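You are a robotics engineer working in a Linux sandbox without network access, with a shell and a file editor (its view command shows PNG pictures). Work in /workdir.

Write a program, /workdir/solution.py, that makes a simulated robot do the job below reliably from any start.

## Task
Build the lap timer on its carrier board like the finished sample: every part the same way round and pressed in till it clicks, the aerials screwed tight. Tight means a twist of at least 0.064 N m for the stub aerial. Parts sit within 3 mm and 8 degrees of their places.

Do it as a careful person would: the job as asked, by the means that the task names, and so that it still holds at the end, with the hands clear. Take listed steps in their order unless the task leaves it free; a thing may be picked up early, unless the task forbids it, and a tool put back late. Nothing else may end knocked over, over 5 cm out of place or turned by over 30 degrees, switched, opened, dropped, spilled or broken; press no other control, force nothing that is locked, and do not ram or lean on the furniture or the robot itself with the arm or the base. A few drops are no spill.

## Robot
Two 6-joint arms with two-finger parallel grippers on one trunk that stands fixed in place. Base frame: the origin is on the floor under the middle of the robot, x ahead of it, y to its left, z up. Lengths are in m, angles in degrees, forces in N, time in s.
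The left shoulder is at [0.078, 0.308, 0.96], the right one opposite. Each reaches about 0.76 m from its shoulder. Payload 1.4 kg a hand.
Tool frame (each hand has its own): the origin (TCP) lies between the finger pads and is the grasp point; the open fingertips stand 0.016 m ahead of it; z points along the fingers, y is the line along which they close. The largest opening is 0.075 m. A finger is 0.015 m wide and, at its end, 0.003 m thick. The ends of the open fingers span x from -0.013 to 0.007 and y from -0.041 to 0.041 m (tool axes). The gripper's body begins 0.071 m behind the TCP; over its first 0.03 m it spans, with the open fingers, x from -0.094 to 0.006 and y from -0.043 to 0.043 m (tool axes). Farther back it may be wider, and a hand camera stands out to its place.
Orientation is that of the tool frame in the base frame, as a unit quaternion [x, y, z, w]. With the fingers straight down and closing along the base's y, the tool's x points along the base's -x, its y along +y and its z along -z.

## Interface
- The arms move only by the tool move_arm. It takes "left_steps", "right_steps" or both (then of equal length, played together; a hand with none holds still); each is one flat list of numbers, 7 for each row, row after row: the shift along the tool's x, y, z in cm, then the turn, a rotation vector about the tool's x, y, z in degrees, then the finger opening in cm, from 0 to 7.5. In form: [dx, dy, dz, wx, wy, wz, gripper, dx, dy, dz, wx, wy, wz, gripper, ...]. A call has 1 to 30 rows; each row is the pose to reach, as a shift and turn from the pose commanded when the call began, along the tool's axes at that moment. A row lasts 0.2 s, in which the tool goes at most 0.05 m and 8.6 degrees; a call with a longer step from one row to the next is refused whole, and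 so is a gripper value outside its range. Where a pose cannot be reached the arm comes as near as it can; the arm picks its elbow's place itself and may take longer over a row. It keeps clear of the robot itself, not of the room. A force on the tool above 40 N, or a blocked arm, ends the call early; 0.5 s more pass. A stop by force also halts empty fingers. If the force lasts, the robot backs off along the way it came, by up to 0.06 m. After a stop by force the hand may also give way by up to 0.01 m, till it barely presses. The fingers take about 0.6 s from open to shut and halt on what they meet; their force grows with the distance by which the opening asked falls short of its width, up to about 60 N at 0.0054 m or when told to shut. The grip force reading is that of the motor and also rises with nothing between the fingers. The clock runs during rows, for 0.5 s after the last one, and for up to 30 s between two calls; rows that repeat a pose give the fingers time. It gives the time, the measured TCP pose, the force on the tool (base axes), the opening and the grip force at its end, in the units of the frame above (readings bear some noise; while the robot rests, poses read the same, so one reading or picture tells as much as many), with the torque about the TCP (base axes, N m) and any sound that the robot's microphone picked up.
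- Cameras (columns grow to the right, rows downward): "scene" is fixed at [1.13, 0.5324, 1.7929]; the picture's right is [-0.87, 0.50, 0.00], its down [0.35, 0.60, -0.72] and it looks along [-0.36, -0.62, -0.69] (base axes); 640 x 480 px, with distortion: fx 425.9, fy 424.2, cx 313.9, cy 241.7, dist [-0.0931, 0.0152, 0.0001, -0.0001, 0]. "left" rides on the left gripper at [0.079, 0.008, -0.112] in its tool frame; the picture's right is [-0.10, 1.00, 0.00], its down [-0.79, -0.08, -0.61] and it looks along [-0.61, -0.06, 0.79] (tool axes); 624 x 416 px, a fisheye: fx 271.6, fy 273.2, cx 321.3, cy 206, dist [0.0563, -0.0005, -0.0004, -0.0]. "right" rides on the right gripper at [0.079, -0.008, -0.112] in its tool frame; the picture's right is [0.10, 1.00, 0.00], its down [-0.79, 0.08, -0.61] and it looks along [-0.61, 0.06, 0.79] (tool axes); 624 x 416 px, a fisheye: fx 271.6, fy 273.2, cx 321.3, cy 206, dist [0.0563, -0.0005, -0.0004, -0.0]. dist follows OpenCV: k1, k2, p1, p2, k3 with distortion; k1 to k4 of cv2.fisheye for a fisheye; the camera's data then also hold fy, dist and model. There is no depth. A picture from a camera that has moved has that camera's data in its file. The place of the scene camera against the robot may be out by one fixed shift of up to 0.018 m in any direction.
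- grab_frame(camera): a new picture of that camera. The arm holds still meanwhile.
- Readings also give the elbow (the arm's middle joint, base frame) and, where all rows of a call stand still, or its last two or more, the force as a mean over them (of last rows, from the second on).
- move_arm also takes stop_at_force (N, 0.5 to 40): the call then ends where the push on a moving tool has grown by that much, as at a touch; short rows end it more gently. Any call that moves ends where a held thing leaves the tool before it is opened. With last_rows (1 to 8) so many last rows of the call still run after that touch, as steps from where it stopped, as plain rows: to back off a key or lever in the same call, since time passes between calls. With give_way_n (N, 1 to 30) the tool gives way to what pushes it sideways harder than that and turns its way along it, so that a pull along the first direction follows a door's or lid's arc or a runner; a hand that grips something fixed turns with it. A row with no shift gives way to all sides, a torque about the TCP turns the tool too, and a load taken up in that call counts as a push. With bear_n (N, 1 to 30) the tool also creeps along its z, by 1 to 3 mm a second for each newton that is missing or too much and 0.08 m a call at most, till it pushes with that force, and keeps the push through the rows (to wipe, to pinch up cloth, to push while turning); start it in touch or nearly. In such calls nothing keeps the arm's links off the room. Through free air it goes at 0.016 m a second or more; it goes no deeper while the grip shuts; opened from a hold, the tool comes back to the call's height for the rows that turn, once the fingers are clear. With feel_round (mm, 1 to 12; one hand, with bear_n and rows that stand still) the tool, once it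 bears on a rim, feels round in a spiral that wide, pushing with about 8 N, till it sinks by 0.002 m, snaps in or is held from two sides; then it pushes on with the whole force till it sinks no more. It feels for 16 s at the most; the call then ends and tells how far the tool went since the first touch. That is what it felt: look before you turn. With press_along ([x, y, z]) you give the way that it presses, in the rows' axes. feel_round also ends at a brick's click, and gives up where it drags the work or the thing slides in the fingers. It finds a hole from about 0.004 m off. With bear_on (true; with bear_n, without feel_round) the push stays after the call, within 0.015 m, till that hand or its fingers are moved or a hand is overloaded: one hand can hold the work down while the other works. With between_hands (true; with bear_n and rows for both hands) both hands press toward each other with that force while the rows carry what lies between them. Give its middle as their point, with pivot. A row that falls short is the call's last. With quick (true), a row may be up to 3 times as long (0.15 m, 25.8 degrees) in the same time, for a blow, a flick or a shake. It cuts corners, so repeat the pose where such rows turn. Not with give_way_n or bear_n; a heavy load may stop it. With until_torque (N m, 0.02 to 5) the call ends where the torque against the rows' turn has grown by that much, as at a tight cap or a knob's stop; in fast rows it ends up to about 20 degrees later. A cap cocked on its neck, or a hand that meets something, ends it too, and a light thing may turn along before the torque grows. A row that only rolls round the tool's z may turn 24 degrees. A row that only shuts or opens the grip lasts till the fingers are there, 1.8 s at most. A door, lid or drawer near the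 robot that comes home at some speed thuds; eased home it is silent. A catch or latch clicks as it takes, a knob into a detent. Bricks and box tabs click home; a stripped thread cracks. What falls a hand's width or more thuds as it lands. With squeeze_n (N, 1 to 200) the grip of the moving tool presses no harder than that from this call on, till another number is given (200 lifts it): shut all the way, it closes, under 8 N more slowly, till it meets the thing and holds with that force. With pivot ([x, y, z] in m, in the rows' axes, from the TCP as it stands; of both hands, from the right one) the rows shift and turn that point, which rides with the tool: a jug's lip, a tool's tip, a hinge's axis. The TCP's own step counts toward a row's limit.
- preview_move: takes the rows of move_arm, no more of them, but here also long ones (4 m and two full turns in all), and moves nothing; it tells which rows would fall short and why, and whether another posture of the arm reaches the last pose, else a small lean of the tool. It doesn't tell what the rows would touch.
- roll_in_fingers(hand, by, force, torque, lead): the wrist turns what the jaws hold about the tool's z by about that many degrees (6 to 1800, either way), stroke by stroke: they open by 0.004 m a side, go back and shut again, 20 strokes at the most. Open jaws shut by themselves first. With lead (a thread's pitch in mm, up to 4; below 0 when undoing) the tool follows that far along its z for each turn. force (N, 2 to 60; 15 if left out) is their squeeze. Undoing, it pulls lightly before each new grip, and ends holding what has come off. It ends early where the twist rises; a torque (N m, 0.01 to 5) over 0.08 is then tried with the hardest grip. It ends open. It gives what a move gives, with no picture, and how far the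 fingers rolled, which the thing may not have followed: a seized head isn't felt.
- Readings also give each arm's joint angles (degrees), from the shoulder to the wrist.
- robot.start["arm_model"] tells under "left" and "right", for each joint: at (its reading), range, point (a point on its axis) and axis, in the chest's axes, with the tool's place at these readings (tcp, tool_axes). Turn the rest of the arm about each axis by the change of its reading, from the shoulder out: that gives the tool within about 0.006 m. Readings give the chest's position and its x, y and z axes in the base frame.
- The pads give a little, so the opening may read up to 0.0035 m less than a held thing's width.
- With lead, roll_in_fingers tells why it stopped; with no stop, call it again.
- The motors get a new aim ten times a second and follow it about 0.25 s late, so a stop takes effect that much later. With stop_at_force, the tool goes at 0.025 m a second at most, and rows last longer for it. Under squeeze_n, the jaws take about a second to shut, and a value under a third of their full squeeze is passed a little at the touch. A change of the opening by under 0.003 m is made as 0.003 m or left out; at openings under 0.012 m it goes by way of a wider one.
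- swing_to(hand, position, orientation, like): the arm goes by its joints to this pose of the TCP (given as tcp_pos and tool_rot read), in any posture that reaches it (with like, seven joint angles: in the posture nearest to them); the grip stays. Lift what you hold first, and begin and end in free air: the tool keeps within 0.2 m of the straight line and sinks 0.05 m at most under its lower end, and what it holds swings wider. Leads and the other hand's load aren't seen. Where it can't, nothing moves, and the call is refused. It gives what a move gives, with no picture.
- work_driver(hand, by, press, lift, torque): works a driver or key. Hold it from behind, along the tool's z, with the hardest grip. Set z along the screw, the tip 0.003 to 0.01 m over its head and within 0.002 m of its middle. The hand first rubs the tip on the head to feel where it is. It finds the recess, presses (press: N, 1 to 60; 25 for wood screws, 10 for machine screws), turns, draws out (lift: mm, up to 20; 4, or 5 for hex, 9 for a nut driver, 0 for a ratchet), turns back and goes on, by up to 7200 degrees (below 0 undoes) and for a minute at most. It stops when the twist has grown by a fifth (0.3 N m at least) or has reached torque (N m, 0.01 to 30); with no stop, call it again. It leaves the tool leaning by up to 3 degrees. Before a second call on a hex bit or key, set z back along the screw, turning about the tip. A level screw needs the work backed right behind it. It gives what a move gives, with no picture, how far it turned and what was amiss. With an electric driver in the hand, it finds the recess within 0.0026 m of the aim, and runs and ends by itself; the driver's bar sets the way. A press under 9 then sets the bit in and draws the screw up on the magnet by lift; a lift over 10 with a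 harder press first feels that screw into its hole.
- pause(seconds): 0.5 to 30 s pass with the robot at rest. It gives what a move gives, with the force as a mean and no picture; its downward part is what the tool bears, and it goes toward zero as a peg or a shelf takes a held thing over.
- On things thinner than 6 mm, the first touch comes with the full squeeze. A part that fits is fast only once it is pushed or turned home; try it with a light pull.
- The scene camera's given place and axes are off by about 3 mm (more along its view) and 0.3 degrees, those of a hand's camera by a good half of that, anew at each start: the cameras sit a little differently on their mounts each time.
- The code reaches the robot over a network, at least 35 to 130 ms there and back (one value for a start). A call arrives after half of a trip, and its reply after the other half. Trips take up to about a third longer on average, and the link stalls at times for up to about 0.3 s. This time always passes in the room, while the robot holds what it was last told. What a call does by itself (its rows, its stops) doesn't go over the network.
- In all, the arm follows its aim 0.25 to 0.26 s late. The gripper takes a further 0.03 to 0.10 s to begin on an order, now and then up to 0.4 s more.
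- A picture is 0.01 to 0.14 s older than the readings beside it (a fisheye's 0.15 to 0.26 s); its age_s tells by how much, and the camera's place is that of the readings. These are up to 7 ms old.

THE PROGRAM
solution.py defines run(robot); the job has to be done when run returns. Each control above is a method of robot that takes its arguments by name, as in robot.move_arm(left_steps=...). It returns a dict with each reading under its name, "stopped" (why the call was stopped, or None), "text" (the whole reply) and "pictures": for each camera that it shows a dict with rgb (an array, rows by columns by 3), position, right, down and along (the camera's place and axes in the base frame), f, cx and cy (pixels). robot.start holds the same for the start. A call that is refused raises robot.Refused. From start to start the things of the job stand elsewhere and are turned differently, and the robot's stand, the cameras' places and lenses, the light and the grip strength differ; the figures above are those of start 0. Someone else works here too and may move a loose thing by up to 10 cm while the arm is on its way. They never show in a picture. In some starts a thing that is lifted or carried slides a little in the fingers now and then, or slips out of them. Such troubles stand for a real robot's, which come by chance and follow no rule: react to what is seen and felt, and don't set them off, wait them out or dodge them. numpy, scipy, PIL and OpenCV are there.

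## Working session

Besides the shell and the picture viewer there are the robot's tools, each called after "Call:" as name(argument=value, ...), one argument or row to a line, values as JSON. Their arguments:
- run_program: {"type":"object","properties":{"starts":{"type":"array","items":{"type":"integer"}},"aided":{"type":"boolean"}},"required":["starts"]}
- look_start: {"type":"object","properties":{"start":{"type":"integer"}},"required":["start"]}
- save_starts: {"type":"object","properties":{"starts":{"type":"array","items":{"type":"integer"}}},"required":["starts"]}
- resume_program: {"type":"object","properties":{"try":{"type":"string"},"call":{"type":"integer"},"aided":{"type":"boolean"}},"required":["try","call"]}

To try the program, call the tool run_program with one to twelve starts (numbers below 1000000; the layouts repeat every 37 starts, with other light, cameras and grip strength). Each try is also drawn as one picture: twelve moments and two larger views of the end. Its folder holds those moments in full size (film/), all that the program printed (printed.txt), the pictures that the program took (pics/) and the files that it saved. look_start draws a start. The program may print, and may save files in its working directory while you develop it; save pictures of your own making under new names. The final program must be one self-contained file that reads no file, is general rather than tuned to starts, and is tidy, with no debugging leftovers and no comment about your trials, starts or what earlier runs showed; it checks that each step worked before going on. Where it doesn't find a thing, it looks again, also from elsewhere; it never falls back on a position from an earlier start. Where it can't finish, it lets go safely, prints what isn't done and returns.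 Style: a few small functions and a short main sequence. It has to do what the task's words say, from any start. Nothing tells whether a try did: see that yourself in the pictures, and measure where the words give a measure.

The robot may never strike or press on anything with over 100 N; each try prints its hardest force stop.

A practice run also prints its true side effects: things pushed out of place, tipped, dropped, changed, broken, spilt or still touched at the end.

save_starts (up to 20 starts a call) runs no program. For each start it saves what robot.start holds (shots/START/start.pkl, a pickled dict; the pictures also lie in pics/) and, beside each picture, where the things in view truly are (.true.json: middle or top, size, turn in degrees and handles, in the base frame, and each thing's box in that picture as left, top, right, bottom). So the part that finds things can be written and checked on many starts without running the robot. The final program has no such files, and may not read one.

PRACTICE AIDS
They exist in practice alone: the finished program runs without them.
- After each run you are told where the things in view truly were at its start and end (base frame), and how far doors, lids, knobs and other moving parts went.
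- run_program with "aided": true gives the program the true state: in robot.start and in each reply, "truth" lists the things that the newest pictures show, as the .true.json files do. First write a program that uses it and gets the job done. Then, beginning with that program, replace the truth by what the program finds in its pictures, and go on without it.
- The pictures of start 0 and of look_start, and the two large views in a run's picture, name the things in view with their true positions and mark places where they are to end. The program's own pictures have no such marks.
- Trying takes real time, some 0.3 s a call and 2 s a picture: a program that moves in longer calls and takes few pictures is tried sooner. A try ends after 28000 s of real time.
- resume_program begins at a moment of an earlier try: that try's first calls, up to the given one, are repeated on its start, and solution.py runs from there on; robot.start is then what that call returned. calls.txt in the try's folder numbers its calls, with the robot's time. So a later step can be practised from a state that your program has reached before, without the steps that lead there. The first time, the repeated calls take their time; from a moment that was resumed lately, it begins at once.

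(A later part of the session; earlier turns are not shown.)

```bash
cd /workdir && cat src/d_*.py src/g_*.py
```

```text
# ---------------------------------------------------------------- finding loose parts

PITCH = 1.5  # mm between the samples of a patch
MAP_START, MAP_SIZE = np.array([-340, -800]), (600, 1400)


@dataclass(eq=False)
class Part:
    kind: Kind
    pose: np.ndarray
    quality: float = 1.0

    @property
    def middle(self):
        return put(self.pose, [0, 0, self.kind.size[2] / 2])

    @property
    def solids(self):
        return moved(self.pose, self.kind.solids)


def height_map(solids, ground=None):
    """The height of the solids over each square millimetre."""
    heights = np.full(MAP_SIZE, -200, F32) if ground is None else ground.copy()
    for solid in solids:
        low = np.clip(np.floor(solid.corners.min(0)[:2]) - MAP_START, 0, MAP_SIZE).astype(int)
        high = np.clip(np.ceil(solid.corners.max(0)[:2]) + 1 - MAP_START, 0, MAP_SIZE).astype(int)
        x, y = np.ogrid[low[0]:high[0], low[1]:high[1]]
        top, bottom = np.inf, -np.inf
        for (a, b, c), offset in zip(solid.normals, solid.offsets):
            level = (offset - a * (x + MAP_START[0]) - b * (y + MAP_START[1])) / (c if abs(c) > 1e-6 else 1e-6)
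            top, bottom = (top, np.maximum(bottom, level)) if c < -1e-6 else (np.minimum(top, level), bottom)
        cells = heights[low[0]:high[0], low[1]:high[1]]
        np.maximum(cells, np.where(top >= bottom, top, -200), out=cells)
    return heights


def height_at(heights, points):
    rows, columns = (np.clip(points[..., i] - (MAP_START[i] - .5), 0, MAP_SIZE[i] - 1).astype(int) for i in (0, 1))
    return heights[rows, columns]


def shifted_as_seen(views, solids):
    """The mat or the tray where it truly lies. The top of each is less yellow than the bench."""
    low, high = solids[0].corners.min(0), solids[0].corners.max(0)
    x, y = (np.arange(low[i] - 27, high[i] + 28) for i in (0, 1))
    votes = np.zeros((2, 51))
    for view in views:
        pixels = view.pixel(np.stack(np.broadcast_arrays(x[:, None], y, high[2]), -1)).astype(F32)
        yellow, clear = (cv2.remap(image.astype(F32), pixels, None, cv2.INTER_LINEAR)
                         for image in (tones(blur(view.rgb.astype(F32), 1))[..., 2], view.clear))
        for axis, (image, usable) in enumerate(((yellow, clear), (yellow.T, clear.T))):
            rise = ((image[4:] - image[:-4]).clip(-.08, .08) * usable[4:] * usable[:-4])[:, 40:-40].sum(1)
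            votes[axis] += np.convolve(rise[-51:] - rise[:51], [1, 2, 3, 2, 1], 'same')
    return moved(at(*votes.argmax(1) - 25), solids)


@cache
def rests(kind):
    """The ways in which a part can lie on a level top, the usual ones first."""
    sides = [turn('y', 90) @ turn('z', spin) for spin in ((0,) if kind.round else (0, 90, 180, 270)[:4 // kind.symmetry])]
    ways = [np.eye(4), turn('y', 180), *sides]
    if kind in (CELL, AERIAL):
        ways = [sides[0], ways[0]]
    ways = [way @ at(z=-kind.size[2] / 2) for way in ways]
    return [at(z=-put(way, corners(kind.solids))[:, 2].min()) @ way for way in ways]


def nearest_rest(kind, pose):
    axes = np.s_[2:3] if kind.round else np.s_[0:3]
    return min(rests(kind), key=lambda rest: norm(rest[2, axes] - pose[2, axes]))


def odds(kind, poses):
    """How likely it is that a part lies in this way."""
    return np.where((abs(poses[..., 2, 2] - rests(kind)[0][2, 2]) < .45) | (kind is FUSE), 1, .75)


def support(ground, part):
    """The level on which a part lies, and by how much its highest prop is higher.

    On an edge it lies on the higher level if that bears nearly half of it.
    """
    points = part.kind.bulk @ part.pose[:3, :3].T + part.middle
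    under = np.sort(height_at(ground, points[points[:, 2] < points[:, 2].min() + 3.5]).clip(-32))
    level = under[len(under) * 3 // 5:].mean()
    return level, under[-1] - level


def unlike(seen, colour, darker, brighter):
    """Under 1 where a tone could be this colour in some light."""
    strength = norm(colour[1:]) + 1e-6
    along = seen[..., 1:] @ colour[1:] / strength - strength
    across = seen[..., 1:] @ (colour[:0:-1] * [1, -1]) / strength
    light = seen[..., 0] - colour[0]
    off = np.maximum(np.maximum(-light - darker, light - brighter), 0)
    return (along / (.25 + .45 * strength)) ** 2 + (across / (.25 + .15 * strength)) ** 2 + (off / .45) ** 2


def outlines(kind, turns, plane, steps):
    """A part in each orientation as seen square to a plane: twice the colour's number, plus one if it faces up."""
    to_part = (np.swapaxes(turns[:, :3, :3], 1, 2) @ plane[:3, :3]).astype(F32)
    grid = np.stack(np.broadcast_arrays(steps, steps[:, None], 1), -1).astype(F32)
    shape = (len(turns), len(steps), len(steps))
    depth, face, colours = np.full(shape, np.inf, F32), np.full(shape, -1, np.int8), {}
    for solid in moved(at(z=-kind.size[2] / 2), kind.solids):
        outline = solid.corners @ to_part[..., :2]
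        inside = (steps >= outline.min(1)[..., None]) & (steps <= outline.max(1)[..., None])
        which, row, column = np.nonzero(inside[:, 1, :, None] & inside[:, 0, None])
        normals = (solid.normals @ to_part + 1e-6).astype(F32).T
        slope = normals[2][:, which]
        cuts = (solid.offsets.astype(F32)[:, None] - normals[0][:, which] * grid[row, column, 0]
                - normals[1][:, which] * grid[row, column, 1]) / slope
        entries = np.where(slope < 0, cuts, -np.inf)
        entry = entries.max(0)
        hit = (entry < np.where(slope < 0, np.inf, cuts).min(0)) & (entry < depth[which, row, column])
        numbers = [2 * colours.setdefault(tuple(colour), len(colours)) for colour in solid.colours]
        looks, place = numbers + (turns[:, 2, :3] @ solid.normals.T > .5), (which[hit], row[hit], column[hit])
        depth[place], face[place] = entry[hit], looks[which[hit], entries[:, hit].argmax(0)]
    return face, list(colours)


class Scan:
    """A picture parted into bench and things, in which parts are sought one after the other."""

    def __init__(self, bench, view):
        self.bench, self.view = bench, view
        tops = ([TABLE], bench.mat, bench.tray, [LEDGE])
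        bodies = [(solids, inv(view.camera)) for solids in (*tops, moved(bench.carrier, bench.board()), FIXTURES)]
        drawing = Drawing(view.lens, bodies, np.s_[0:view.lens.size[1], 0:view.lens.size[0]])
        body = drawing.body[drawing.face[:, :, 0]]
        self.points = put(view.camera, np.moveaxis(drawing.rays[..., 0], 0, -1) / (drawing.nearness[..., :1] + 1e-6))
        self.known = view.clear & (grow(np.uint8((body < 0) | (body > 3 + (view.information is not None))), 1) == 0)
        image = blur(view.rgb.astype(F32), .6)
        areas = [(self.known & (body == i), colour) for i, colour in enumerate((WOOD, PINK, PLANK, SLATE))]
        areas = [(area, colour, np.median(image[area], 0)) for area, colour in areas if area.sum() > 300]
        gain = np.average([usual / colour for _, colour, usual in areas] + [np.ones(3)], 0,
                          [area.sum() * (colour != SLATE) for area, colour, _ in areas] + [1])
        self.tones = tones(image / gain)
        unlike_board = (((self.tones - tones(mean4(drawing.colours[drawing.face]))) / [1, .4, .4]) ** 2).sum(2)
        unlike_board = cv2.morphologyEx(unlike_board.astype(F32).clip(0, 1), cv2.MORPH_OPEN, np.ones((5, 5)))
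        self.taken, self.on_carrier = np.zeros(body.shape, F32), grow(np.uint8(body == 4), 2) > 0
        self.thing = self.known * np.where(self.on_carrier, unlike_board, F32(1))
        for area, _, usual in areas:
            near = grow(np.uint8(area), 4) > 0
            self.thing[near] = np.minimum(self.thing, self.unlike_top(area, tones(usual / gain)))[near]

    def unlike_top(self, area, usual):
        """How much each pixel differs from this top as it looks nearby, in glare or in shade."""
        shaded = unlike(self.tones, usual, .5, .2) * 4
        plain = area * (shaded < .6)
        for _ in range(5):
            weight = (plain * area).astype(F32)
            local = (blur(self.tones * weight[..., None], 5) + usual * 1e-3) / (blur(weight, 5) + 1e-3)[..., None]
            differs = (((self.tones - local) / [.28, .16, .2]) ** 2).sum(2)
            plain = (differs < .3) | (shaded < .3)
        return np.minimum(np.minimum(differs, shaded), 1)

    def patch(self, point):
        """Samples the picture on a plane through the point that faces the camera."""
        self.plane = facing(self.view.camera, point)
        steps = np.arange(-36, 37) * PITCH
        grid = put(self.plane, np.stack(np.broadcast_arrays(steps, steps[:, None], 0), -1))
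        pixels = self.view.pixel(grid).astype(F32)
        seen, thing, known, taken = (cv2.remap(image.astype(F32), pixels, None, cv2.INTER_LINEAR)
                                     for image in (self.tones, self.thing, self.known, self.taken))
        self.sample, self.gains = (seen, thing, known, taken), {}

    def gain(self, colour, upward):
        """What each sample of the patch says for a face of this colour."""
        if (colour, upward) not in self.gains:
            seen, thing, known, taken = self.sample
            misfit = np.minimum(unlike(seen, tones(np.multiply(colour, 1 if upward else SIDE_LIGHT)), .2, .2), 1)
            self.gains[colour, upward] = (thing - .8 * misfit) * known * (1 - taken) - .3 * taken - .05 * (1 - known)
        return self.gains[colour, upward]

    def match(self, kind, turns, reach):
        """For each of a part's orientations its best score in the patch, its shift there and its area."""
        half = int(norm(kind.size) / 2 / PITCH)
        reach = min(reach, 36 - half)
        steps = np.arange(-half, half + 1) * PITCH
        face, looks = outlines(kind, turns, self.plane, steps)
        scores, edge = 0, 36 - half - reach
        for index in np.unique(face)[1:]:
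            gain = self.gain(looks[index // 2], index % 2)[edge:73 - edge, edge:73 - edge].astype(F32)
            used = (face == index).any(0)
            shifted = np.lib.stride_tricks.sliding_window_view(gain, (2 * reach + 1,) * 2)[used]
            scores = scores + (face[:, used] == index).astype(F32) @ shifted.reshape(len(shifted), -1)
        shifts = (np.stack(np.divmod(scores.argmax(1), 2 * reach + 1)[::-1], 1) - reach) * PITCH
        return scores.max(1), shifts, (face >= 0).sum((1, 2))

    def rest_on_ground(self, kind, attitude, point):
        """The part as it lies on the ground, on the line of sight through a point."""
        eye, rise = origin(self.view.camera), nearest_rest(kind, attitude)[2] @ [0, 0, kind.size[2] / 2, 1]
        level = height_at(self.bench.ground, point + kind.bulk).max(initial=-32)
        for _ in range(3):
            point = eye + (point - eye) * (level + rise - eye[2]) / (point[2] - eye[2])
            part = Part(kind, at(*point) @ attitude @ at(z=-kind.size[2] / 2))
            level = support(self.bench.ground, part)[0]
        return part

    def guesses(self, kind):
        """The likeliest few, distinct ways in which a part may lie in the patch: (score, kind, orientation, point)."""
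        yaws = turn('z', np.arange(0, 360, 20))
        ways = [frame(way[:3, :3], (0, 0, 0)) for way in rests(kind)]
        turns = [(yaws[:len(yaws) // kind.symmetry + 1] if abs(way[2, 2]) > .5 else yaws) @ way for way in ways]
        turns = np.concatenate(turns)
        scores, shifts, _ = self.match(kind, turns, 12 if max(kind.size) > 30 else 8)
        scores = scores * odds(kind, turns)
        for _ in range(min(4, len(turns) // 6)):
            best = scores.argmax()
            yield scores[best], kind, turns[best], put(self.plane, [*shifts[best], 0])
            scores[norm(gap(turns[best], turns), axis=1) < 50] = 0

    def polish(self, kind, attitude, point):
        """Turns a guess to its best score, and tilts it where it may lie tilted. Gives the score and the part."""
        part = self.rest_on_ground(kind, attitude, point)
        self.patch(part.middle)
        axes, up = 'z' if self.bench.lies_level(part) else 'zxy', attitude[2, :3]
        for size in (16, 10, 10, 6, 3):
            turns = np.array([attitude] + [turn(axis, size * way) @ attitude for axis in axes for way in (1, -1)])
            scores, shifts, areas = self.match(kind, turns, 3)
            tilts = np.degrees(np.arccos(np.clip(turns[:, 2, :3] @ up, -1, 1)))
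            scores = scores - areas * (.015 * (tilts > 1) + .0012 * tilts)
            best = scores.argmax()
            attitude = turns[best]
        part = self.rest_on_ground(kind, attitude, put(self.plane, [*shifts[best], 0]))
        part.quality = scores[best] / areas[best]
        return scores[best], part

    def best_part(self, point, kinds):
        """The part that best explains the picture round a point. One that was seen there before gets a hearing too."""
        self.patch(point)
        guesses = sorted((guess for kind in kinds for guess in self.guesses(kind)), key=lambda guess: -guess[0])
        earlier = [(np.inf, part.kind, frame(part.pose[:3, :3], (0, 0, 0)), part.middle)
                   for part in self.bench.loose if norm(part.middle - point) < max(part.kind.size) * .6]
        best, best_merit = None, 5
        for rough, *guess in earlier + guesses[:12]:
            if rough > max(.7 * best_merit, 12):
                score, part = self.polish(*guess)
                score = score * odds(part.kind, part.pose)
                if score > best_merit and part.quality > .2:
                    match = self.bench.refine(self.view, part, 3 + 5 * (rough == np.inf))
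                    merit = score * max(match, 0) ** 2
                    part.quality = part.quality * match + .1 * (rough == np.inf and match > .7)
                    if merit > best_merit and match > .55:
                        best, best_merit = part, merit
        return best

    def parts(self, kinds, centre, radius):
        """All parts of these kinds that lie within the radius."""
        x, y = self.points[..., 0], self.points[..., 1]
        open_ground = (np.hypot(x - centre[0], y - centre[1]) < radius) & (x < 130) & (y > -640) & (y < 380)
        on_carrier = (abs(centre - origin(self.bench.carrier))[:2] < [85, 125]).all()
        open_ground &= on_carrier | ~self.on_carrier
        sigma = 4.5 * self.view.lens.focal[0] / norm(centre - origin(self.view.camera))
        earlier = np.zeros_like(self.thing)
        for part in self.bench.loose:
            cv2.circle(earlier, self.view.pixel(part.middle).round().astype(int), 2, .45, -1)
        found = []
        for _ in range(30):
            heat = np.maximum(blur(self.thing * (1 - self.taken), sigma), earlier * (1 - self.taken)) * open_ground
            peak = np.unravel_index(heat.argmax(), heat.shape)
            if heat[peak] < .4:
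                break
            sight = self.points[peak] - origin(self.view.camera)
            part = self.best_part(self.points[peak] + sight * 7 / sight[2], kinds)
            if part and part.quality > .3:
                outline = cv2.convexHull(self.view.pixel(corners(part.solids)).round().astype(np.int32))
                cv2.fillConvexPoly(self.taken, outline, 1)
                found.append(part)
                if self.taken[peak]:
                    continue
            open_ground &= norm(self.points - self.points[peak], axis=-1) > 9
        return found


# ---------------------------------------------------------------- keeping track of the bench

RIGHT_STATIONS = ((-10, -170), (-90, -90), (-90, -230), (-90, -370), (-70, -510))
LEFT_STATIONS = ((-110, 30), (-90, 160), (-80, 280), (10, 230))
ANGLES = (((0, 20, -20), -10), ((40, 25), 10), ((-40, -25), 10), ((0, 20, -20), 22))


class Bench:
    """What the robot knows of the loose parts, the fitted ones and all that stands about."""

    def __init__(self, rig):
        self.rig, self.loose, self.fitted = rig, [], []
        self.mat, self.tray, self.carrier = MAT, TRAY, np.eye(4)  # fitted parts' poses are given on the carrier
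        self.failures = []  # hand poses with which a step went wrong
        self.furniture = self.ground = height_map([TABLE, LEDGE, *FIXTURES])

    def board(self):
        return CARRIER + [solid for part in self.fitted for solid in part.solids]

    def update(self):
        """Renews the heights of what is fixed and of the room that a travelling hand must keep."""
        self.ground = height_map(self.mat + self.tray + moved(self.carrier, self.board()), self.furniture)
        heights = height_map([solid for part in self.loose for solid in part.solids], self.ground)
        self.rig.skyline = cv2.dilate(heights.clip(22), np.ones((51, 51))) + 20

    def lies_level(self, part):
        return support(self.ground, part)[1] < .5 and (part.kind.symmetry > 1 or part.pose[2, 2] > .5)

    def look(self, arm, held=()):
        """A picture, placed by the carrier where that is near. Follows the carrier if it has slid."""
        view = arm.look()
        read, others = view.camera, [(part.kind.solids, inv(self.carrier) @ part.pose) for part in held]
        distance = norm((origin(view.tool) - origin(self.carrier))[:2] / [1.3, 1])
        for reaches in ((16,), (45, 12))[:int(distance < 180) + int(distance < 110)]:
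            view.camera = inv(self.carrier) @ read
            view.information = register(view, self.board(), others, reaches)
            if view.information is not None:
                x, y, _, _, _, yaw = gap(np.eye(4), read @ inv(view.camera))
                slid = gap(self.carrier, at(x, y) @ turn('z', yaw))
                if distance < 110 and norm(slid * [1, 1, 0, 0, 0, 2]) > 8:
                    self.carrier = at(x, y) @ turn('z', yaw)
                view.camera = self.carrier @ view.camera
                return view
        view.camera = read
        return view

    def look_at(self, arm, point, distance, angle=0):
        self.rig.use(arm)
        arm.opening = 75
        arm.travel(arm.viewpoint(point, distance, *ANGLES[angle % len(ANGLES)]))
        return self.look(arm)

    def scan(self, view, centre, radius):
        """Renews the loose parts round a point from a picture."""
        self.update()
        kinds = [kind for kind in KINDS if sum(part.kind is kind for part in self.fitted) < len(kind.seats)]
        found = [part for part in Scan(self, view).parts(kinds, centre, radius) if view.shows(part.solids)]
        self.loose = found + [old for old in self.loose if all(norm(old.middle - new.middle) > 13 for new in found)
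                              and not (norm((old.middle - centre)[:2]) < radius - 12 and view.shows(old.solids))]
        self.update()

    def survey(self, arm, angle=0):
        """Looks over the arm's half of the bench."""
        points = [np.array([x, y, 0.]) for x, y in (LEFT_STATIONS if arm.side > 0 else RIGHT_STATIONS)]
        views = [self.look_at(arm, point, 250, angle) for point in points]
        for view in views * (angle == 0):
            if view.information is None:
                view.information = register(view, SAMPLE, doubt=10)
            if view.information is not None:
                self.rig.learn(arm, view, view.information)
        if arm.side > 0:
            self.tray = shifted_as_seen(views[1:], TRAY)
        else:
            self.mat = shifted_as_seen(views[1:], MAT)
        for view, point in zip(views, points):
            self.scan(view, point, 125)

    def locate(self, view, part, guess, prior, reach):
        """Fits a part to a picture near its last pose. Gives how well it matches, and the pose."""
        near = [(other.kind.solids, other.pose) for other in self.loose
                if other is not part and 13 < norm(other.middle - part.middle) < 70]
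        things = [(self.board(), self.carrier), *near]
        scenery = things + [([TABLE, LEDGE, BIN, *self.mat, *self.tray], np.eye(4))]
        start = likeness(view, part.kind.solids, part.pose, scenery, reach)[1]
        pose = align(view, part.kind.solids, start, guess, prior, things)[0]
        return likeness(view, part.kind.solids, pose, scenery)[0], pose

    def refine(self, view, part, reach):
        """Fits a loose part to a picture, as far as the ground leaves it free. Gives how well it matches."""
        height = .7 + support(self.ground, part)[1] * .4
        tilt, axes = .7 if self.lies_level(part) else 5, inv(part.pose) @ at(*part.middle)
        match, part.pose = self.locate(view, part, part.pose, spread(4, 4, height, tilt, tilt, 10, pose=axes), reach)
        return match
```

```bash
cd /workdir && cat src/e_*.py src/f_*.py
```

```text
# ---------------------------------------------------------------- the arms

DOWN = turn('y', 180)
WRIST = np.array([-44, 0, -166.3])
UPPER_ARM, FOREARM, ELBOW_KINK = 264.0, np.hypot(245, 60), np.degrees(np.arctan2(60, 245))
LIMITS = np.array([(-100, 75), (-60, 117), (ELBOW_KINK + 5, 170), (-87.5, 87.5), (3, 177), (-117.5, 117.5)]).T
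STIFFNESS = np.array([80, 80, 80, 10, 10, 10]) * 1e3  # N mm per radian
FRICTION, RUN_UP = .27, 1.0  # how far a joint lags in its direction of motion, and the way that brings this about
LONGEST_PUSH = 150  # a command that lies farther beyond the hand may count as blocked
PARKED = np.array([-50, 5, 100, 70, 90, 0.])

# Unknowns of an arm: six joint offsets, the camera's shift and turn on its mount, three joints' sag, two links' lengths.
ERROR_SPREAD = np.r_[1.2, [2] * 5, 1.2, 1.2, 1.7, [.15] * 3, .4, .7, 2, 4, 4]
USUAL_SAG = np.array([0, 1.8, 7.5])


def forward(side, joints, longer=(0, 0)):
    q = np.moveaxis(joints, -1, 0)
    return (at(60, 300 * side, 960) @ turn('z', -side * q[0]) @ at(20) @ turn('y', q[1]) @ at(z=UPPER_ARM + longer[0])
            @ turn('y', q[2] - 90 - ELBOW_KINK) @ at(FOREARM + longer[1]) @ turn('y', q[3] - 90 + ELBOW_KINK) @ at(z=-74)
            @ turn('x', side * (q[4] - 90)) @ turn('z', side * q[5]) @ DOWN @ at(*-WRIST))


def inverse(side, pose, longer=(0, 0)):
    """The joints for a pose in the base frame, and how much farther the arm could stretch."""
    upper, fore = UPPER_ARM + longer[0], FOREARM + longer[1]
    x, y, z = np.moveaxis(origin(pose) + pose[..., :3, :3] @ WRIST - [60, 300 * side, 960], -1, 0)
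    heading = np.degrees(np.arctan2(y, x))
    hand = turn('z', -heading) @ pose @ DOWN
    pitch = np.arctan2(hand[..., 0, 2], hand[..., 2, 2])
    lean, roll = -np.arcsin(np.clip(hand[..., 1, 2], -1, 1)), np.arctan2(hand[..., 1, 0], hand[..., 1, 1])
    out, up = np.hypot(x, y) - 20 + 74 * np.sin(pitch), z + 74 * np.cos(pitch)
    bend = np.arccos(np.clip((out ** 2 + up ** 2 - upper ** 2 - fore ** 2) / (2 * upper * fore), -1, .996))
    shoulder = np.degrees(np.arctan2(out, up) - np.arctan2(fore * np.sin(bend), upper + fore * np.cos(bend)))
    elbow = np.degrees(bend) + ELBOW_KINK
    joints = np.stack([-side * heading, shoulder, elbow, np.degrees(pitch) - shoulder - elbow + 180,
                       90 + side * np.degrees(lean), side * np.degrees(roll)], -1)
    return joints, upper + fore - np.hypot(out, up)


def misreading(joints, errors):
    """By how much the joints truly stand off their readings."""
    upper, fore, hand = np.moveaxis(np.radians(np.cumsum(joints[..., 1:4], -1)), -1, 0)
    wrist_load = .1 * np.sin(hand)
    elbow_load = wrist_load + .454 * np.sin(fore - np.radians(ELBOW_KINK))
    loads = np.stack([elbow_load + .792 * np.sin(upper), elbow_load, wrist_load], -1)
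    offsets = errors[:6] + np.zeros_like(joints)
    offsets[..., 1:4] += (USUAL_SAG + errors[12:15]) * loads
    return offsets


def pointing(point, yaw=0.0, pitch=0.0):
    """A hand pose with level jaws: straight down, leant forward by pitch, then turned by yaw."""
    return at(*point) @ turn('z', yaw) @ turn('y', -np.asarray(pitch)) @ DOWN


def hull_points(opening):
    """Points all over the hand's surface and its camera."""
    points = [(x, y, z) for x, z in ((95, -96), (97, -130), (60, -96), (35, -85), (8, -71), (20, -150), (-50, -150))
              for y in (-24, -12, 0, 12, 24)]
    depths = np.r_[16, 13, 9, 4, -4, -13, -25, -38, -48, -71]
    for side in (1, -1):
        rings = finger_rings(opening, side).reshape(len(FINGER), -1)
        rings = np.stack([np.interp(-depths, -FINGER[:, 0], column) for column in rings.T], 1).reshape(-1, 4, 3)
        points += [*rings.reshape(-1, 3), *(rings[:, 1] + rings[:, 2]) / 2, *(rings[:2, 0] + rings[:2, 3]) / 2]
    return np.array(points, float)


class Arm:
    """One arm with its camera. It is moved by true poses; what it is told makes up for its known errors."""

    def __init__(self, rig, name, side):
        self.rig, self.name, self.side = rig, name, side
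        self.lens = Lens(rig.robot.start['pictures'][name])
        self.errors = np.zeros(len(ERROR_SPREAD))
        self.tcp_sightings = []
        self.opening = 75.0
        self.load = np.zeros((0, 3))
        self.note(rig.robot.start)
        self.aim, self.lag, self.stopped = self.joints, np.zeros(6), None

    def note(self, reply):
        axes = Rotation.from_quat(reply[self.name + '_tool_rot']).as_matrix()
        self.joints = inverse(self.side, frame(axes, np.multiply(reply[self.name + '_tcp_pos'], 1e3)))[0]
        self.width = reply[self.name + '_grip_width'] * 1e3
        self.force = np.array(reply[self.name + '_contact_force'])
        self.torque = np.array(reply[self.name + '_ft_torque'])

    def mount(self, errors):
        nominal = at(78.9, 7.7 * self.side, -112.3) @ turn('z', 90 + 5.6 * self.side) @ turn('x', -37.75)
        return nominal @ step(errors[6:12])

    def pose_at(self, joints):
        return self.rig.base @ forward(self.side, joints + misreading(joints, self.errors), self.errors[15:])

    @property
    def pose(self):
        return self.pose_at(self.joints)

    def solve(self, pose):
        """The joints to tell for a pose, or for the nearest one within reach."""
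        joints = inverse(self.side, inv(self.rig.base) @ pose, self.errors[15:])[0]
        return np.clip(joints - misreading(joints - misreading(joints, self.errors), self.errors), *LIMITS)

    def slack(self, poses):
        """How far poses are from the arm's limits, in degrees, with 2 mm of reach counted as one."""
        joints, stretch = inverse(self.side, inv(self.rig.base) @ poses, self.errors[15:])
        joints = joints - misreading(joints, self.errors)
        return np.minimum(np.minimum(joints - LIMITS[0], LIMITS[1] - joints).min(-1), stretch / 2)

    def rows(self, start, path, stride, swing=8.0):
        """Spaces rows along a path of joints, by at most so many mm and degrees."""
        path = np.vstack([start, path])
        path = np.linspace(path[:-1], path[1:], 6, axis=1).reshape(-1, 6)
        poses = forward(self.side, path)
        steps = gap(poses[:-1], poses[1:])
        effort = np.r_[0, np.cumsum(np.maximum(norm(steps[:, :3], axis=1) / stride, norm(steps[:, 3:], axis=1) / swing))]
        marks = np.linspace(0, effort[-1], int(effort[-1]) + 2)[1:]
        return np.stack([np.interp(marks, effort, column) for column in path.T], 1)

    def send(self, rows, **options):
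        """Plays rows of joints. Gives the sounds heard."""
        heard = ''
        for chunk in np.array_split(rows, (len(rows) + 29) // 30):
            steps = gap(forward(self.side, self.aim), forward(self.side, chunk))
            steps = np.c_[steps[:, :3] / 10, steps[:, 3:], np.full(len(chunk), self.opening / 10)]
            reply = self.rig.robot.move_arm(**{self.name + '_steps': steps.ravel().tolist()}, **options)
            self.note(reply)
            self.aim, self.stopped = chunk[-1], reply['stopped'] or any('out of reach' in key for key in reply)
            heard += str(reply.get('heard') or '')
            if self.stopped:
                self.renew()
                break
        return heard

    def renew(self):
        """Commands the pose in which the hand is, as the command is not known after a stop."""
        self.aim = np.clip(self.joints, *LIMITS)
        pose = forward(self.side, self.aim)
        with suppress(self.rig.robot.Refused):
            self.note(self.rig.robot.swing_to(
                hand=self.name, position=(origin(pose) / 1e3).tolist(), like=np.insert(self.aim, 2, 0).tolist(),
                orientation=Rotation.from_matrix(pose[:3, :3]).as_quat().tolist()))

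    def play(self, path, stride=40.0, swing=8.0, rest=1, **options):
        rows = self.rows(self.aim, path, stride, swing)
        return self.send(np.vstack([rows, *[rows[-1]] * rest]), **options)

    def line(self, start, end):
        change = gap(start, end)
        shares = np.linspace(0, 1, 13)[1:]
        return self.solve(np.array([start @ step(change * share) for share in shares]))

    def go(self, *poses, **options):
        """Moves through the poses in straight lines."""
        poses = [self.pose_at(self.aim), *poses]
        return self.play(np.vstack([self.line(a, b) for a, b in zip(poses, poses[1:])]), **options)

    def lower(self, pose, height, touching=False):
        """Comes straight down to a pose, and learns by how much the joints lag there. Gives the shift that is left.

        A run-up makes every joint arrive from a known side, so that its friction acts alike each time.
        """
        path = self.solve(at(z=np.linspace(height, 0, 5)) @ pose)
        way = np.sign(path[-1] - path[0] + .1)
        path = np.clip(path + self.lag + way * FRICTION, *LIMITS)
        run_up = np.clip(path[0] - way * (RUN_UP - way * (path[-1] - path[0])).clip(0), *LIMITS)
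        self.send(np.vstack([self.rows(self.aim, path[0], 15), run_up, run_up, self.rows(run_up, path, 7), path[-1]]))
        if not touching:
            self.lag = np.clip(self.lag + self.solve(pose) - self.joints, -1.5, 1.5)
        return origin(pose) - origin(self.pose)

    def hover(self, pose):
        """Travels to a pose in free air and comes down to it as it will come down to the work below."""
        self.travel(at(z=12) @ pose, rest=0)
        self.lag = np.zeros(6)
        self.lower(pose, 12)

    def lift(self, height, stride=15):
        self.go(at(z=height) @ self.pose, stride=stride)

    def raised(self, poses):
        """The poses, lifted till the hand and its load clear all that stands on the bench."""
        points = np.r_[hull_points(self.width), self.load] @ np.swapaxes(poses[:, :3, :3], 1, 2) + origin(poses)[:, None]
        need = (height_at(self.rig.skyline, points) - points[..., 2]).max(1)
        return at(z=maximum_filter1d(need, 5).clip(0)) @ poses

    def travel(self, pose, **options):
        """Goes up, across by the joints and down to a pose."""
        start = self.pose_at(self.aim)
        across = self.raised(self.pose_at(np.linspace(self.aim, self.solve(pose), 25)))
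        self.play(np.vstack([self.line(start, across[0]), self.solve(across), self.line(across[-1], pose)]), **options)
        if self.stopped:
            self.go(*self.raised(self.pose[None]))
            raise Trouble('the %s arm was stopped on its way' % self.name)

    def park(self):
        if np.abs(self.aim - PARKED).max() > 3:
            self.travel(self.pose_at(PARKED), stride=48, rest=0)

    def grip(self, opening, **options):
        self.opening = opening
        return self.play(self.aim, **options)

    def pushing(self, pose, point, force, longest=LONGEST_PUSH):
        """The command with which the soft joints, held in a pose, push on a point with a force."""
        joints = self.solve(pose)
        changes = self.pose_at(joints + np.eye(6) * 1e-3) @ inv(self.pose_at(joints))
        torques = (changes[:, :3] @ np.r_[point, 1] - point) @ force / np.radians(1e-3)
        commands = np.clip(joints + np.degrees(torques / STIFFNESS) * np.linspace(0, 1, 60)[:, None],
                           LIMITS[0] - [0, 0, 4, 0, 0, 0], LIMITS[1])
        ahead = norm(origin(forward(self.side, commands)) - origin(forward(self.side, joints)), axis=1)
        return commands[ahead < longest][-1]

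    def look(self):
        picture = self.rig.robot.grab_frame(camera=self.name)['pictures'][self.name]
        left, _, right = np.linalg.svd(np.stack([picture['right'], picture['down'], picture['along']], 1))
        camera = frame(left @ right, np.multiply(picture['position'], 1e3))
        self.joints = inverse(self.side, camera @ inv(self.mount(np.zeros(12))))[0]
        mount = self.mount(self.errors)
        return View(picture['rgb'], self.lens, self.pose @ mount, mount, self.width, self.joints)

    def viewpoint(self, point, distance, yaws=(0, 20, -20), steepest=-10):
        """An easy pose from which the point shows well clear of the fingers."""
        shoulder = put(self.rig.base, [60, 300 * self.side, 960])
        heading = np.degrees(np.arctan2(*(point - shoulder)[1::-1]))
        pitch, yaw = (a.ravel() for a in np.meshgrid(np.arange(steepest, 56, 4), yaws))
        mount = self.mount(self.errors)
        poses = pointing(point, heading + yaw, pitch) @ at(*-put(mount @ turn('x', 19), [0, 0, distance]))
        return self.raised(poses[[np.argmin(pitch + np.abs(yaw) / 5 + 9 * np.maximum(8 - self.slack(poses), 0))]])[0]


def locate_carrier(picture):
    """The base frame in the carrier's, roughly, from the green board and the pink mat in the scene picture."""
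    xs, ys = np.arange(200, 900, 2), np.arange(-800, 600, 2)
    ground = np.stack(np.broadcast_arrays(xs[:, None], ys, CARRIER_HEIGHT), -1) / 1e3 - picture['position']
    seen = ground.reshape(-1, 3) @ np.stack([picture['right'], picture['down'], picture['along']], 1)
    matrix = np.array([[picture['f'], 0, picture['cx']], [0, picture['fy'], picture['cy']], [0, 0, 1]])
    pixels = cv2.projectPoints(seen, np.zeros(3), np.zeros(3), matrix, np.array(picture['dist'], float))[0]
    top = cv2.remap(picture['rgb'], pixels.reshape(len(xs), len(ys), 2).astype(F32), None, cv2.INTER_LINEAR) + F32(8)
    red, green, blue = np.moveaxis(top, -1, 0)

    def count(mask, length, width):
        return cv2.boxFilter(mask.astype(F32), -1, (width // 2, length // 2), normalize=False)

    board, mat = (green > 1.12 * blue) & (green > 1.02 * red), (red > 1.15 * green) & (blue > green)
    score = 2 * count(board, 140, 220) - count(board, 170, 250) + np.roll(count(mat, 126, 280), (36, 144), (0, 1)) / 2
    row, column = np.unravel_index(score.argmax(), score.shape)
    return at(-xs[row], -ys[column], -CARRIER_HEIGHT)


class Rig:
    """Both arms and where the robot stands against the carrier."""

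    def __init__(self, robot):
        self.robot = robot
        self.base = locate_carrier(robot.start['pictures']['scene'])
        self.arms = Arm(self, 'right', -1), Arm(self, 'left', 1)
        self.sightings = {arm: [] for arm in self.arms}
        self.skyline = np.full(MAP_SIZE, 80, F32)

    def use(self, arm):
        for other in self.arms:
            if other is not arm:
                other.park()

    def learn(self, arm, view, information):
        """Fits the robot's stand and the arms' errors to all the camera poses that the carrier has shown."""
        weights = np.linalg.cholesky(inv(inv(information + np.eye(6) * 1e-4) + inv(spread(.9, .9, .9, .3, .3, .3)))).T
        self.sightings[arm].append((view.joints, inv(view.camera), weights))

        def unpack(x):
            return turn('z', x[2]) @ at(x[0], x[1], -CARRIER_HEIGHT), np.split(x[3:], 2)

        def misses(x):
            (base, both), terms = unpack(x), [x[2:3] / .25]
            for a, errors in zip(self.arms, both):
                terms.append(errors / ERROR_SPREAD)
                if self.sightings[a]:
                    joints, boards, trust = map(np.array, zip(*self.sightings[a]))
                    cameras = base @ forward(a.side, joints + misreading(joints, errors), errors[15:]) @ a.mount(errors)
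                    terms.append((trust @ gap(np.eye(4), cameras @ boards)[..., None]).ravel())
                    terms.append((origin(inv(a.mount(errors))) - np.median(a.tcp_sightings, 0)) / [.15, .3, .8])
            return np.concatenate(terms)

        yaw = gap(np.eye(4), self.base)[5]
        x = np.r_[origin(turn('z', -yaw) @ self.base)[:2], yaw, self.arms[0].errors, self.arms[1].errors]
        x = least_squares(misses, x, method='lm').x
        self.base, (self.arms[0].errors, self.arms[1].errors) = unpack(x)

    def calibrate(self, arm):
        """Looks at the carrier from several sides to learn the arm's errors."""
        self.use(arm)
        for y, distance, yaws, steepest in ((20, 250, [0], 5), (0, 200, [-45, -30], 10), (40, 190, [40, 25], 20),
                                            (30, 185, [0], 42), (50, 220, [-20, 20], -10)):
            arm.travel(arm.viewpoint(np.array([-10, y * arm.side, 0]), distance, np.multiply(yaws, arm.side), steepest))
            view = arm.look()
            arm.tcp_sightings.append(finger_offset(view, arm.mount(np.zeros(12))))
            information = register(view, CARRIER, reaches=(12,) if self.sightings[arm] else (50, 12), doubt=20)
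            if information is not None:
                self.learn(arm, view, information)
        if len(self.sightings[arm]) < 2:
            raise Trouble('the %s hand did not find the carrier board' % arm.name)


# ---------------------------------------------------------------- planning how to take and put a part

PLAY = 9       # how much wider than a part the jaws open
REGRASP = 7    # the cost of setting a part down and taking it anew
BLOCKED = 30   # the cost of having to clear another part away


@dataclass
class Grasp:
    """The hand's pose in a part's frame, the part's width between the jaws and what speaks against it; or arrays."""
    pose: np.ndarray
    width: np.ndarray
    cost: np.ndarray


def grasps(kind):
    ways = []
    for depth in (2.5, 4, 6.5):
        pads = at(z=depth - FINGER[0, 0])
        for spin in range(0, 360 // kind.symmetry, 15 if kind.round else 90):
            ways += [(turn('z', spin) @ pointing((0, 0, hold), 0, angle) @ pads, kind.size[1 - spin // 90 % 2], 5 / depth)
                     for hold in kind.holds for angle in range(-180, 180, 5)]
        if kind in (CELL, AERIAL):
            ways += [(at(z=kind.size[2] / 2) @ turn('x', way) @ pads, kind.size[2], 3 + 5 / depth) for way in (90, -90)]
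    return Grasp(*map(np.array, zip(*ways)))


def hand_points(hands, width):
    """Points on hands that open and shut round this width, lowered by a margin that grows toward the wrist."""
    shut = hull_points(width)
    points = np.r_[hull_points(width + PLAY), shut[shut[:, 2] > 0]].astype(F32)
    placed = points @ np.swapaxes(hands[:, :3, :3], 1, 2).astype(F32) + origin(hands)[:, None].astype(F32)
    placed[..., 2] -= np.interp(-points[:, 2], [-13, 40, 95], [.3, 2, 5])
    return placed


class Terrain:
    """What is in a hand's way: fixed things forbid a pose, loose ones and a narrow miss make it dearer."""

    def __init__(self, fixed, loose):
        self.heights = height_map([solid for part in loose for solid in part.solids], fixed)
        self.layers = np.dstack([grow(fixed, 2)] + [grow(self.heights, margin) for margin in (2, 4, 7, 11)])

    def cost(self, hands, width):
        points = hand_points(hands, width)
        depths = (height_at(self.layers, points) - points[..., 2:]).max(1)
        return np.where(depths[:, 0] > 0, np.inf, (depths[:, 1:] / 1.5).clip(0, 1) @ [BLOCKED, 4, 1.5, .5])

    def free_spots(self, radius, reserved):
        """The roomiest level spot near the front in each stretch of the bench."""
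        heights = self.heights
        uneven = (grow(heights, 1) + grow(-heights, 1) > .5) | (heights < BENCH - 1) | (heights > 3) | reserved
        room = cv2.distanceTransform(np.uint8(~uneven), cv2.DIST_L2, 5) - radius
        x, y = np.indices(MAP_SIZE) + MAP_START[:, None, None]
        merit = np.where((room > 4) & (x < 30) & ((x < -75) | (abs(y) > 115)), room.clip(0, 22) - x / 8, -np.inf)
        spots = []
        for middle in range(-420, 300, 85):
            stretch = np.s_[:, middle - 35 - MAP_START[1]:middle + 35 - MAP_START[1]]
            best = np.unravel_index(merit[stretch].argmax(), merit[stretch].shape)
            if merit[stretch][best] > -np.inf:
                spots.append([array[stretch][best] for array in (x, y, heights)])
        return spots


class Planner:
    """Finds the cheapest way for a part to its seat, by way of free spots on the bench if need be.

    Without a seat the way ends on any free spot.
    """

    def __init__(self, bench, kind, seat, without=None, reserved=False):
        self.bench, self.kind, self.seat, self.reserved = bench, kind, seat, reserved
        self.arms, self.grasps = bench.rig.arms, grasps(kind)
        self.twins = turn('z', np.arange(kind.symmetry) * 360 / kind.symmetry)
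        fixed, loose = bench.ground, [part for part in bench.loose if part is not without]
        self.terrain = Terrain(fixed, loose)
        self.direct = np.full((len(self.arms), len(self.grasps.cost)), np.inf)
        if seat is not None:
            seated = moved(seat, kind.solids)
            own_bay = grow(height_map(seated), 6) > -100
            self.at_seat = Terrain(np.where(own_bay, F32(corners(seated)[:, 2].min() + kind.floor), fixed), loose)
            self.direct = np.array([self.seating(arm, self.grasps).min(0) for arm in self.arms])

    def costs(self, arm, poses, grasp, terrain, lean=.65):
        """What holding the part costs, by its pose, by its turns that look alike and by the grasp."""
        twins = poses[:, None] @ self.twins
        upward = np.einsum('pti,gij->jptg', twins[..., 2, :3].astype(F32), grasp.pose[:, :3, :3].astype(F32))
        place = np.array(np.nonzero((abs(upward[1]) < lean) & (upward[2] < -.1) & (upward[0] < .7)))
        hands = twins[place[0], place[1]] @ grasp.pose[place[2]]
        slack = arm.slack(hands)
        place, hands, slack = place[:, slack > 1], hands[slack > 1], slack[slack > 1]
        pitched, leant = hands[:, 2, 0] ** 2, hands[:, 2, 1] ** 2
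        cost = 3 * pitched + 20 * (pitched - .6).clip(0) + 12 * leant + 4 * (1 - slack / 14).clip(0) ** 2
        for width in np.unique(grasp.width):
            these = np.flatnonzero(grasp.width[place[2]] == width)
            for chunk in np.array_split(these, len(these) // 3000 + 1):
                cost[chunk] += terrain.cost(hands[chunk], width)
        for failed in self.bench.failures:
            cost += 5 * np.exp(-(((hands - failed)[:, :3] / [.6, .6, .6, 25]) ** 2).sum((1, 2)))
        table = np.full(upward.shape[1:], np.inf, F32)
        table[tuple(place)] = cost
        return table

    def seating(self, arm, grasp):
        by_the_ends = abs(grasp.pose[:, 2, 1]) > .5
        costs = self.costs(arm, self.seat[None], grasp, self.at_seat)[0] + np.where(by_the_ends, np.inf, 0)
        if self.kind is AERIAL:  # the hand needs room to turn it clockwise
            worst = np.maximum.accumulate([np.roll(costs, turns, 0) for turns in range(9)])
            costs = worst[2] + 1.5 * (worst[3:] > costs + 6).sum(0)
        return costs

    @cached_property
    def stages(self):
        """The poses in which the part may be set down, what the way on from each costs, and that for each grasp."""
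        kind, poses, risks = self.kind, [], []
        for spot in self.terrain.free_spots(max(kind.size) / 2 + 4, self.reserved):
            for rest in rests(kind):
                if rest[2, 2] > -.5 and not (kind is CELL and rest[2, 2] > .5):
                    yaws = range(0, 360 // (kind.symmetry if rest[2, 2] > .5 else 1), 30)
                    poses += [at(*spot) @ turn('z', yaw) @ rest for yaw in yaws]
                    risks += [0 if np.allclose(rest, rests(kind)[0]) or kind is FUSE else 5] * len(yaws)
        poses = np.array(poses).reshape(-1, 4, 4)
        holding = np.array([self.costs(arm, poses, self.grasps, self.terrain, .1).min(1) for arm in self.arms])
        onward, by_grasp = np.add(risks, REGRASP), self.direct
        for _ in range(3):
            if self.seat is not None:
                onward = np.add(risks, REGRASP) + (holding + (by_grasp + self.grasps.cost)[:, None]).min((0, 2))
            by_grasp = np.minimum(self.direct, (holding + onward[:, None]).min(1, initial=np.inf))
        return poses, onward, by_grasp

    def first_step(self, part):
        """The cost of the whole way, the arm that takes the part, and its grasp."""
        taking = np.array([self.costs(arm, part.pose[None], self.grasps, self.terrain)[0] for arm in self.arms])
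        totals = taking + self.grasps.cost + self.direct[:, None]
        if totals.min() > self.direct.min() + REGRASP + 4 or self.seat is None:
            totals = taking + self.grasps.cost + self.stages[2][:, None]
        arm, twin, index = np.unravel_index(totals.argmin(), totals.shape)
        grasp = Grasp(self.twins[twin] @ self.grasps.pose[index], self.grasps.width[index], totals.min())
        return self.arms[arm], grasp

    def goal(self, arm, grasp, may_seat=True):
        """Where the held part is to go next, and whether that is its seat."""
        grasp = Grasp(grasp.pose[None], np.array([grasp.width]), 0)
        seating = self.seating(arm, grasp)[:, 0] if may_seat and self.seat is not None else np.array([np.inf])
        if seating.min() > self.direct.min() + REGRASP + 4 or seating.min() == np.inf:
            poses, onward, _ = self.stages
            staging = self.costs(arm, poses, grasp, self.terrain, .2)[..., 0] + np.minimum(onward, 200)[:, None]
            if staging.min(initial=np.inf) < seating.min():
                pose, twin = np.unravel_index(staging.argmin(), staging.shape)
                return poses[pose] @ self.twins[twin], False
        if seating.min() == np.inf:
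            raise Trouble('there is no place for the %s as it is held' % self.kind.name)
        return self.seat @ self.twins[seating.argmin()], True
```

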